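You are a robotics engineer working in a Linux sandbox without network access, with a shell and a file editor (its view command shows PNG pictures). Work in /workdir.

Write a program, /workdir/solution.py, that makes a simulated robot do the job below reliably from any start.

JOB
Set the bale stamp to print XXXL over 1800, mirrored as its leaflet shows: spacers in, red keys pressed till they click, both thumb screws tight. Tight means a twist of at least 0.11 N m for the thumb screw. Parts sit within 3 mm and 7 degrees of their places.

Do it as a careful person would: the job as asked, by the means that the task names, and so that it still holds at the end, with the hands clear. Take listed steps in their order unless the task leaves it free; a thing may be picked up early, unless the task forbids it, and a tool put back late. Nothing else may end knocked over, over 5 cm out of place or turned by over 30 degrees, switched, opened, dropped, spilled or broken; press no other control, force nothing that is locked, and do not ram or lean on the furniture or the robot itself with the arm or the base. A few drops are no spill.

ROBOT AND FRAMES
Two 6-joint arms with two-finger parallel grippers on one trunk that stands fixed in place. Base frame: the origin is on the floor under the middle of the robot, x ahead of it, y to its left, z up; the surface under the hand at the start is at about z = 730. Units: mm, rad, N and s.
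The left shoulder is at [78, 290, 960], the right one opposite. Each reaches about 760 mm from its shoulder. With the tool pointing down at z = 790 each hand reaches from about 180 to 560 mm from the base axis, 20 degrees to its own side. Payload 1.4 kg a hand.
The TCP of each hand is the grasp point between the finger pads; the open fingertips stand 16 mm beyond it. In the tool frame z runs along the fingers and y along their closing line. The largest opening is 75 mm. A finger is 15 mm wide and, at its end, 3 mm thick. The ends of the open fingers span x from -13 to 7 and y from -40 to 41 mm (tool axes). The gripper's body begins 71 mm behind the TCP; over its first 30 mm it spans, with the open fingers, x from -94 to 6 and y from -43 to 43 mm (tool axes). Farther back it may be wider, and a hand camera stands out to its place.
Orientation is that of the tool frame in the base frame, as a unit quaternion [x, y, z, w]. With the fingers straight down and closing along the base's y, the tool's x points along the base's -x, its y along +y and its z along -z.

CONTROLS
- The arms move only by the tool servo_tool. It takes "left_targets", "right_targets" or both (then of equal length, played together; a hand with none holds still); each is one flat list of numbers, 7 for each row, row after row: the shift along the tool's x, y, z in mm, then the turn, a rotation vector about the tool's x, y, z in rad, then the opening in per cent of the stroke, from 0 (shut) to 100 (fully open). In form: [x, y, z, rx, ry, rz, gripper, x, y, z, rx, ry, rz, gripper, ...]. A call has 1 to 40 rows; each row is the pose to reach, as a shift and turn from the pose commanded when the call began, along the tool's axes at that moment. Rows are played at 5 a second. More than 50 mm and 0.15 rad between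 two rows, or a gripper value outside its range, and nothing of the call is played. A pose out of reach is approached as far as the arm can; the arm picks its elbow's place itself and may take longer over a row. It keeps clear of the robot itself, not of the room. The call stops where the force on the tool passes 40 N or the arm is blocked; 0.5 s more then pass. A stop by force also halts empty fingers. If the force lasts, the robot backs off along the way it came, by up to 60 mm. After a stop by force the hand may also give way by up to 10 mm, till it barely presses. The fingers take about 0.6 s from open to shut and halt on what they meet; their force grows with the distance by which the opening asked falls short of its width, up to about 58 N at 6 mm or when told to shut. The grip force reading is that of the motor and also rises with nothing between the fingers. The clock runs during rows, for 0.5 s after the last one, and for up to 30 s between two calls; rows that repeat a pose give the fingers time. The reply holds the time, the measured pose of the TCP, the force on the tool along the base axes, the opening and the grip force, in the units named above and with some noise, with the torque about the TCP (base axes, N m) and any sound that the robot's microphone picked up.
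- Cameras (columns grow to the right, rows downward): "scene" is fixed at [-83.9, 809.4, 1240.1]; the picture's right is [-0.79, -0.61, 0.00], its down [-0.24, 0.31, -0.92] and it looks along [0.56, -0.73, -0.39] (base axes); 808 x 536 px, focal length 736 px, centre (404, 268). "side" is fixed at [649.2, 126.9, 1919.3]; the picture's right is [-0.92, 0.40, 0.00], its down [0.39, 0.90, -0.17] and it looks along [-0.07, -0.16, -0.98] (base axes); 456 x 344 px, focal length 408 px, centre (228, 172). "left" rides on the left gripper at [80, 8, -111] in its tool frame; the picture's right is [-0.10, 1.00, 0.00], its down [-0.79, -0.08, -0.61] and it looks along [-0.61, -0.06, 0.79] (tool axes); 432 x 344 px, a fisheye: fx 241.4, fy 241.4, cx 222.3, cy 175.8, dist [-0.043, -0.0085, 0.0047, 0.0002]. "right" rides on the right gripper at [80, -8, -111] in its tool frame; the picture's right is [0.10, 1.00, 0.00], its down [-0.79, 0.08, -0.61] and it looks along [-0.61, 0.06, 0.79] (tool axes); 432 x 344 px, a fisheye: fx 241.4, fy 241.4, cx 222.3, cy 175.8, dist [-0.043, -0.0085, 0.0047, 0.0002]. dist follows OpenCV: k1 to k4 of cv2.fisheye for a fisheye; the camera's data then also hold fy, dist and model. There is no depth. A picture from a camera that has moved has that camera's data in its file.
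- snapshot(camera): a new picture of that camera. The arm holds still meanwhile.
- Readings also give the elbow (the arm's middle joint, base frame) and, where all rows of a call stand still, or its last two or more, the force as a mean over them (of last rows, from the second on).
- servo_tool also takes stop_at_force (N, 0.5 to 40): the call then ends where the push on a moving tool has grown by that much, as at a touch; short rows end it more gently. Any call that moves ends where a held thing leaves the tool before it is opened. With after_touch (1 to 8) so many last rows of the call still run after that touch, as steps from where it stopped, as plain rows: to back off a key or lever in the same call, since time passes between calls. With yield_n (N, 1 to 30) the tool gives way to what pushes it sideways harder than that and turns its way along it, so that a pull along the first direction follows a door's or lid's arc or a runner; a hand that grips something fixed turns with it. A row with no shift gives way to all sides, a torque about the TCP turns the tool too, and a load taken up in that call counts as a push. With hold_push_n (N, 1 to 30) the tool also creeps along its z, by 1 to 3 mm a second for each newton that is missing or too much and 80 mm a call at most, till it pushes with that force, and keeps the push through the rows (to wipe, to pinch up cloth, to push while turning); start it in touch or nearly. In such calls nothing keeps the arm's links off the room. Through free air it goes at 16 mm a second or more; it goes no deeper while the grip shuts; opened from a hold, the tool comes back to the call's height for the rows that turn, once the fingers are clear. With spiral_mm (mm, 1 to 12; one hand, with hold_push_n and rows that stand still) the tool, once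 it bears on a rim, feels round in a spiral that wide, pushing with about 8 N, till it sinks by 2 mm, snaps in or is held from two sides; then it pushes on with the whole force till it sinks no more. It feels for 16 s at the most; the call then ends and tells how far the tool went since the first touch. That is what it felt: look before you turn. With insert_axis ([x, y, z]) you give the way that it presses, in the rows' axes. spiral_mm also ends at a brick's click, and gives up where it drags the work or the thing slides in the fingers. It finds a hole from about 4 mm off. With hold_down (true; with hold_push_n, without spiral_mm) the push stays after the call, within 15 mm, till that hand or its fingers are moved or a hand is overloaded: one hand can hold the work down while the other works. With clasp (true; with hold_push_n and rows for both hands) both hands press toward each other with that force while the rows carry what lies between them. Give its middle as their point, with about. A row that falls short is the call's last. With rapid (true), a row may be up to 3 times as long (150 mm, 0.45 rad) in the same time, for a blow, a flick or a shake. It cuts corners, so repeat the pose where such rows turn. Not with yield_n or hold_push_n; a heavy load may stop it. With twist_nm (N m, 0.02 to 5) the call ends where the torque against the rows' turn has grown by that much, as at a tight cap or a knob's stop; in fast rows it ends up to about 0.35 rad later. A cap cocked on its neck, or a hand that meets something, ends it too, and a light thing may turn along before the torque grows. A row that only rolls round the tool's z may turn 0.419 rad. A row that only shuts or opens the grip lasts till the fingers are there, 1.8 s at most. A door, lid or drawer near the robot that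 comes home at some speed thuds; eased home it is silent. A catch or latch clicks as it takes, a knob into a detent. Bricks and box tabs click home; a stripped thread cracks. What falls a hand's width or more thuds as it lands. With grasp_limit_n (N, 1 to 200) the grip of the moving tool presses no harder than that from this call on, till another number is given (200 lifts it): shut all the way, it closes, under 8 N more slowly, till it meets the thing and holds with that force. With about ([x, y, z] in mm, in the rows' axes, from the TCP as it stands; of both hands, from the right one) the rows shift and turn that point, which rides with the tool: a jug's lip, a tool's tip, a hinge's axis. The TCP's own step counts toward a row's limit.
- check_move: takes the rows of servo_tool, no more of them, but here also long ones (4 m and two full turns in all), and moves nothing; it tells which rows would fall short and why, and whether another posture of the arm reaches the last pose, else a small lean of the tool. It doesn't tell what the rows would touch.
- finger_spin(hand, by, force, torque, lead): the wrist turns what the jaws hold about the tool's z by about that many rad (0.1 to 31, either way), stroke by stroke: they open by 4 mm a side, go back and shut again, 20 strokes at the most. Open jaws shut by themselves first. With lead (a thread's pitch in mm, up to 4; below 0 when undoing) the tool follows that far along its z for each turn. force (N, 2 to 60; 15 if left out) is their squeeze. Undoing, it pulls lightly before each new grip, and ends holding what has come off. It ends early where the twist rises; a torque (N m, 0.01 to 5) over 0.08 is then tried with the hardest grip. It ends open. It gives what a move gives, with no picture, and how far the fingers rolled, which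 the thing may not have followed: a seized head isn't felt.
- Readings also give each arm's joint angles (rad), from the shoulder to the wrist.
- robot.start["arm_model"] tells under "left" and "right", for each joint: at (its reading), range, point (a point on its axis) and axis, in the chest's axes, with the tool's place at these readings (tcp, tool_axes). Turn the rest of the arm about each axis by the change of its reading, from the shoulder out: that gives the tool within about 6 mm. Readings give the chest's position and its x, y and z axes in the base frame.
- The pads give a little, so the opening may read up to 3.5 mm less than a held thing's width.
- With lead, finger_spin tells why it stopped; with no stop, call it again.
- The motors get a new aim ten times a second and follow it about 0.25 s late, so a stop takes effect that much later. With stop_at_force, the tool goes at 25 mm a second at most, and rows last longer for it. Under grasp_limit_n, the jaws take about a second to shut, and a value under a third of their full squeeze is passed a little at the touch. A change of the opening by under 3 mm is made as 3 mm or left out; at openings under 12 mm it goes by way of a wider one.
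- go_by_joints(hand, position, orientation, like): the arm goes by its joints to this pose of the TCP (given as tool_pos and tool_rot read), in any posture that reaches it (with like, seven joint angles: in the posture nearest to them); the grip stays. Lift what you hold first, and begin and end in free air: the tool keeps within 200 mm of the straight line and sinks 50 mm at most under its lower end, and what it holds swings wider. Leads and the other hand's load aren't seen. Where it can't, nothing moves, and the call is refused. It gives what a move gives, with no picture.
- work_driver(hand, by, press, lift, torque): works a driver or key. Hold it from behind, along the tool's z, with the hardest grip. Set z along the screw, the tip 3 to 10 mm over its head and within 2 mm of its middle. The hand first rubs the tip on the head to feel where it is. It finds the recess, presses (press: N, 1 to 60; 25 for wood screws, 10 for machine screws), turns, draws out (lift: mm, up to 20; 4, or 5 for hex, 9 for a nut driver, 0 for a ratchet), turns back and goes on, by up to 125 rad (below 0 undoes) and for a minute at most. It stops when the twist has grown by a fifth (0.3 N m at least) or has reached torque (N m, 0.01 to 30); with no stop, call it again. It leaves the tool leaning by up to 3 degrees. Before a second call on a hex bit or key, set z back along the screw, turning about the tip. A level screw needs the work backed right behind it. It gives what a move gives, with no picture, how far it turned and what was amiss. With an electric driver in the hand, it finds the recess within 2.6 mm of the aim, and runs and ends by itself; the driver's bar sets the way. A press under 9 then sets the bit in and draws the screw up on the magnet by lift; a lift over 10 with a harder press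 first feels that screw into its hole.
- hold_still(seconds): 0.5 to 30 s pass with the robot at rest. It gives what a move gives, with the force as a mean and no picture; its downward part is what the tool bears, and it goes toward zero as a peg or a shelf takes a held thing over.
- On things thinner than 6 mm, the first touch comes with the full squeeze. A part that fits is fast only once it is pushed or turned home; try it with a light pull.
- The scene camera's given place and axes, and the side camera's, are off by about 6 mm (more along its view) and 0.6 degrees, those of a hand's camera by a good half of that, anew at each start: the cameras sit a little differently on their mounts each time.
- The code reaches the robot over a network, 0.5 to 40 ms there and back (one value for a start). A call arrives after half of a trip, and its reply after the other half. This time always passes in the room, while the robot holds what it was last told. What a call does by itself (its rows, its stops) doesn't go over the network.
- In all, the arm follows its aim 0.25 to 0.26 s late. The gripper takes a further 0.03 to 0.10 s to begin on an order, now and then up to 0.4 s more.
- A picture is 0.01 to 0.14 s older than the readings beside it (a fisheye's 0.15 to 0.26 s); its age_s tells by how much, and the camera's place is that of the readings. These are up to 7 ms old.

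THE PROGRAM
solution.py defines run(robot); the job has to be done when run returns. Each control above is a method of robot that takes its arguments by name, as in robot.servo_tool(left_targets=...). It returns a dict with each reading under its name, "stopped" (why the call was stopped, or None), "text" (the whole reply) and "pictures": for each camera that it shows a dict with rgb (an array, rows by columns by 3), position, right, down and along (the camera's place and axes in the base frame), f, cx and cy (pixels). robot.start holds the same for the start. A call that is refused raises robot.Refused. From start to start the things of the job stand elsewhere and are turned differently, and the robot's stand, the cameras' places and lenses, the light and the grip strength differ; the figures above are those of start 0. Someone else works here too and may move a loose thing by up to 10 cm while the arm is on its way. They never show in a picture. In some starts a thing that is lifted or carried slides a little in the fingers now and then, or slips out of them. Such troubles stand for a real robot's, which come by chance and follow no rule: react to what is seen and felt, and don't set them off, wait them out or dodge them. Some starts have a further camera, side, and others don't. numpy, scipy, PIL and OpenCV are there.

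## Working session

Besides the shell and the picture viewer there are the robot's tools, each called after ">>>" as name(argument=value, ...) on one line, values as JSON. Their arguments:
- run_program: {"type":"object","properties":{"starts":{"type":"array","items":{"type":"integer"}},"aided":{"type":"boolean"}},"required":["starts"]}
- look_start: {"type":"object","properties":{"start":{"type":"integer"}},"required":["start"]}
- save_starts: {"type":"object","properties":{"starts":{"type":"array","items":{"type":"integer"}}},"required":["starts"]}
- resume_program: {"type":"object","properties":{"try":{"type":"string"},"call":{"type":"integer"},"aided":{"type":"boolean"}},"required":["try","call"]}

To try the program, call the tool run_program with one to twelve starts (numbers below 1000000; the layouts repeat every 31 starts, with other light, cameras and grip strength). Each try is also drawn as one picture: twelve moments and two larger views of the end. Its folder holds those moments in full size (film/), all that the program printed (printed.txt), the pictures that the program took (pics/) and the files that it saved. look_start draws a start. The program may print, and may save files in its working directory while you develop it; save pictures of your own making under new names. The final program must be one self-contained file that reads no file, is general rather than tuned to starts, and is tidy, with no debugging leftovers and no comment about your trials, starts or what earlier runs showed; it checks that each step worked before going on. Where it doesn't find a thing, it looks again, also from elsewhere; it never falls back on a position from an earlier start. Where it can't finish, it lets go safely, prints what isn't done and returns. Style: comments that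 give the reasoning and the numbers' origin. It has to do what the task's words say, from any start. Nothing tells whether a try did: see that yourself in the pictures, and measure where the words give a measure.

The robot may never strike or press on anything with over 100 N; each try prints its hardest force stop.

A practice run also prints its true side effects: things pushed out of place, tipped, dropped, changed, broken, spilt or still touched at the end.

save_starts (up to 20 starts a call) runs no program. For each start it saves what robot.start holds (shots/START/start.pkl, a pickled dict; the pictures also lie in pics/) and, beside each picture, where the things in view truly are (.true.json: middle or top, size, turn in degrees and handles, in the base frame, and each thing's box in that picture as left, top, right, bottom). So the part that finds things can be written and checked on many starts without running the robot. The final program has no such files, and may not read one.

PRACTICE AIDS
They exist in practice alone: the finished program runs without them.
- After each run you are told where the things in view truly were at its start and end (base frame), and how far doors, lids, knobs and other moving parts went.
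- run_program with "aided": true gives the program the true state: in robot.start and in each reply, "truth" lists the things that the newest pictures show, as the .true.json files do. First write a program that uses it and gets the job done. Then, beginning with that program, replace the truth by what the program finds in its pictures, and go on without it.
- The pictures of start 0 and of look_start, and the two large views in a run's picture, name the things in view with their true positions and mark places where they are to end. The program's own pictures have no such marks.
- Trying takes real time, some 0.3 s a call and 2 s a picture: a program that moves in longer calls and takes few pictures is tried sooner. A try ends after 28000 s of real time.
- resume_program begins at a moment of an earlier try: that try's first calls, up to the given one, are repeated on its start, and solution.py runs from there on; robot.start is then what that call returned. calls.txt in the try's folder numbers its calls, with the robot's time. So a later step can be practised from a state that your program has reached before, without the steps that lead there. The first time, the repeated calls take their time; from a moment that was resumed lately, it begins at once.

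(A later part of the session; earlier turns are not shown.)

View /workdir/runs/050_start201/film.png

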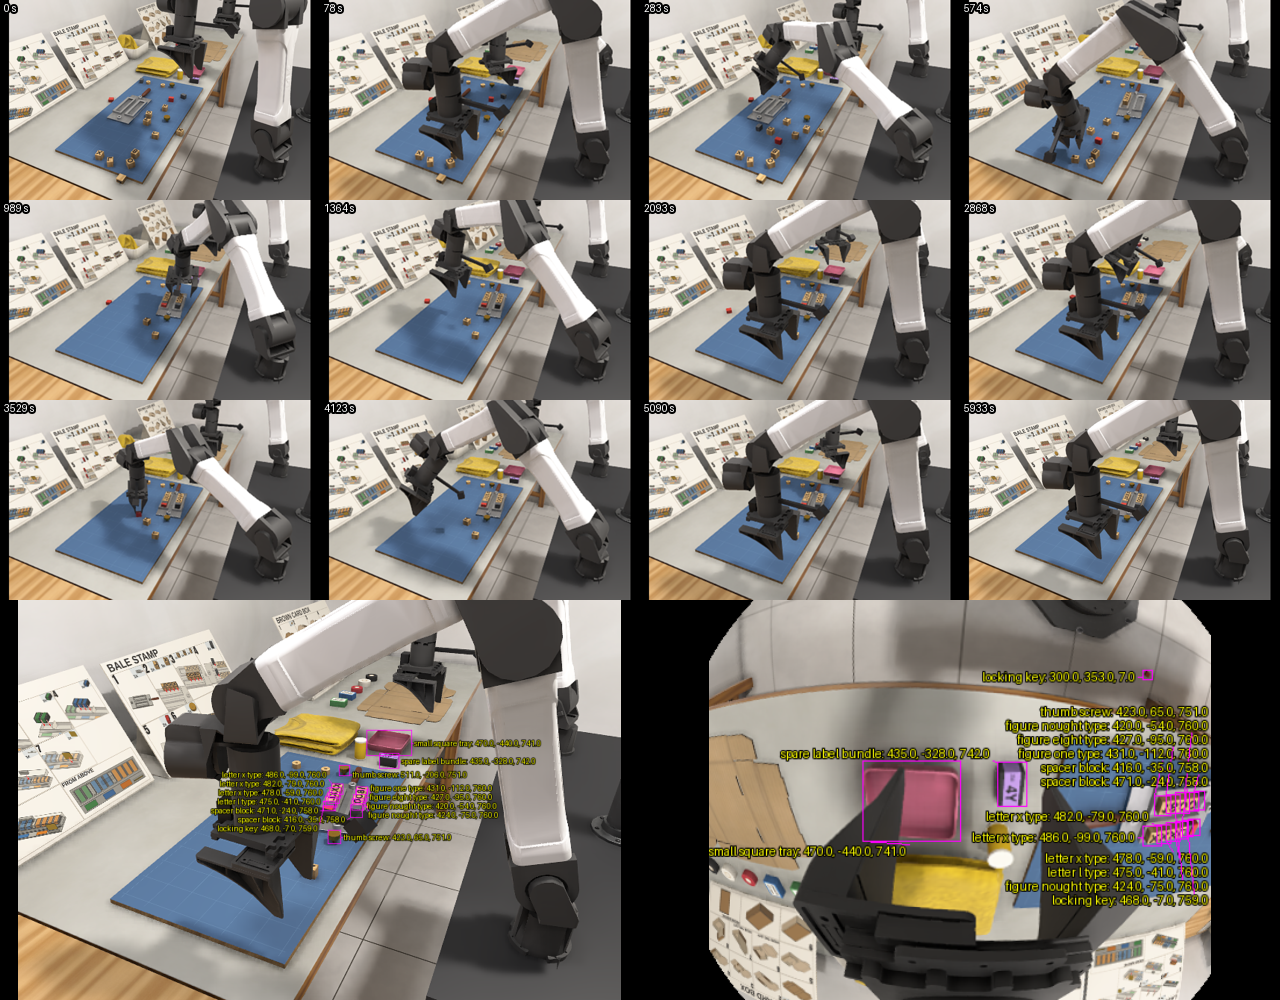

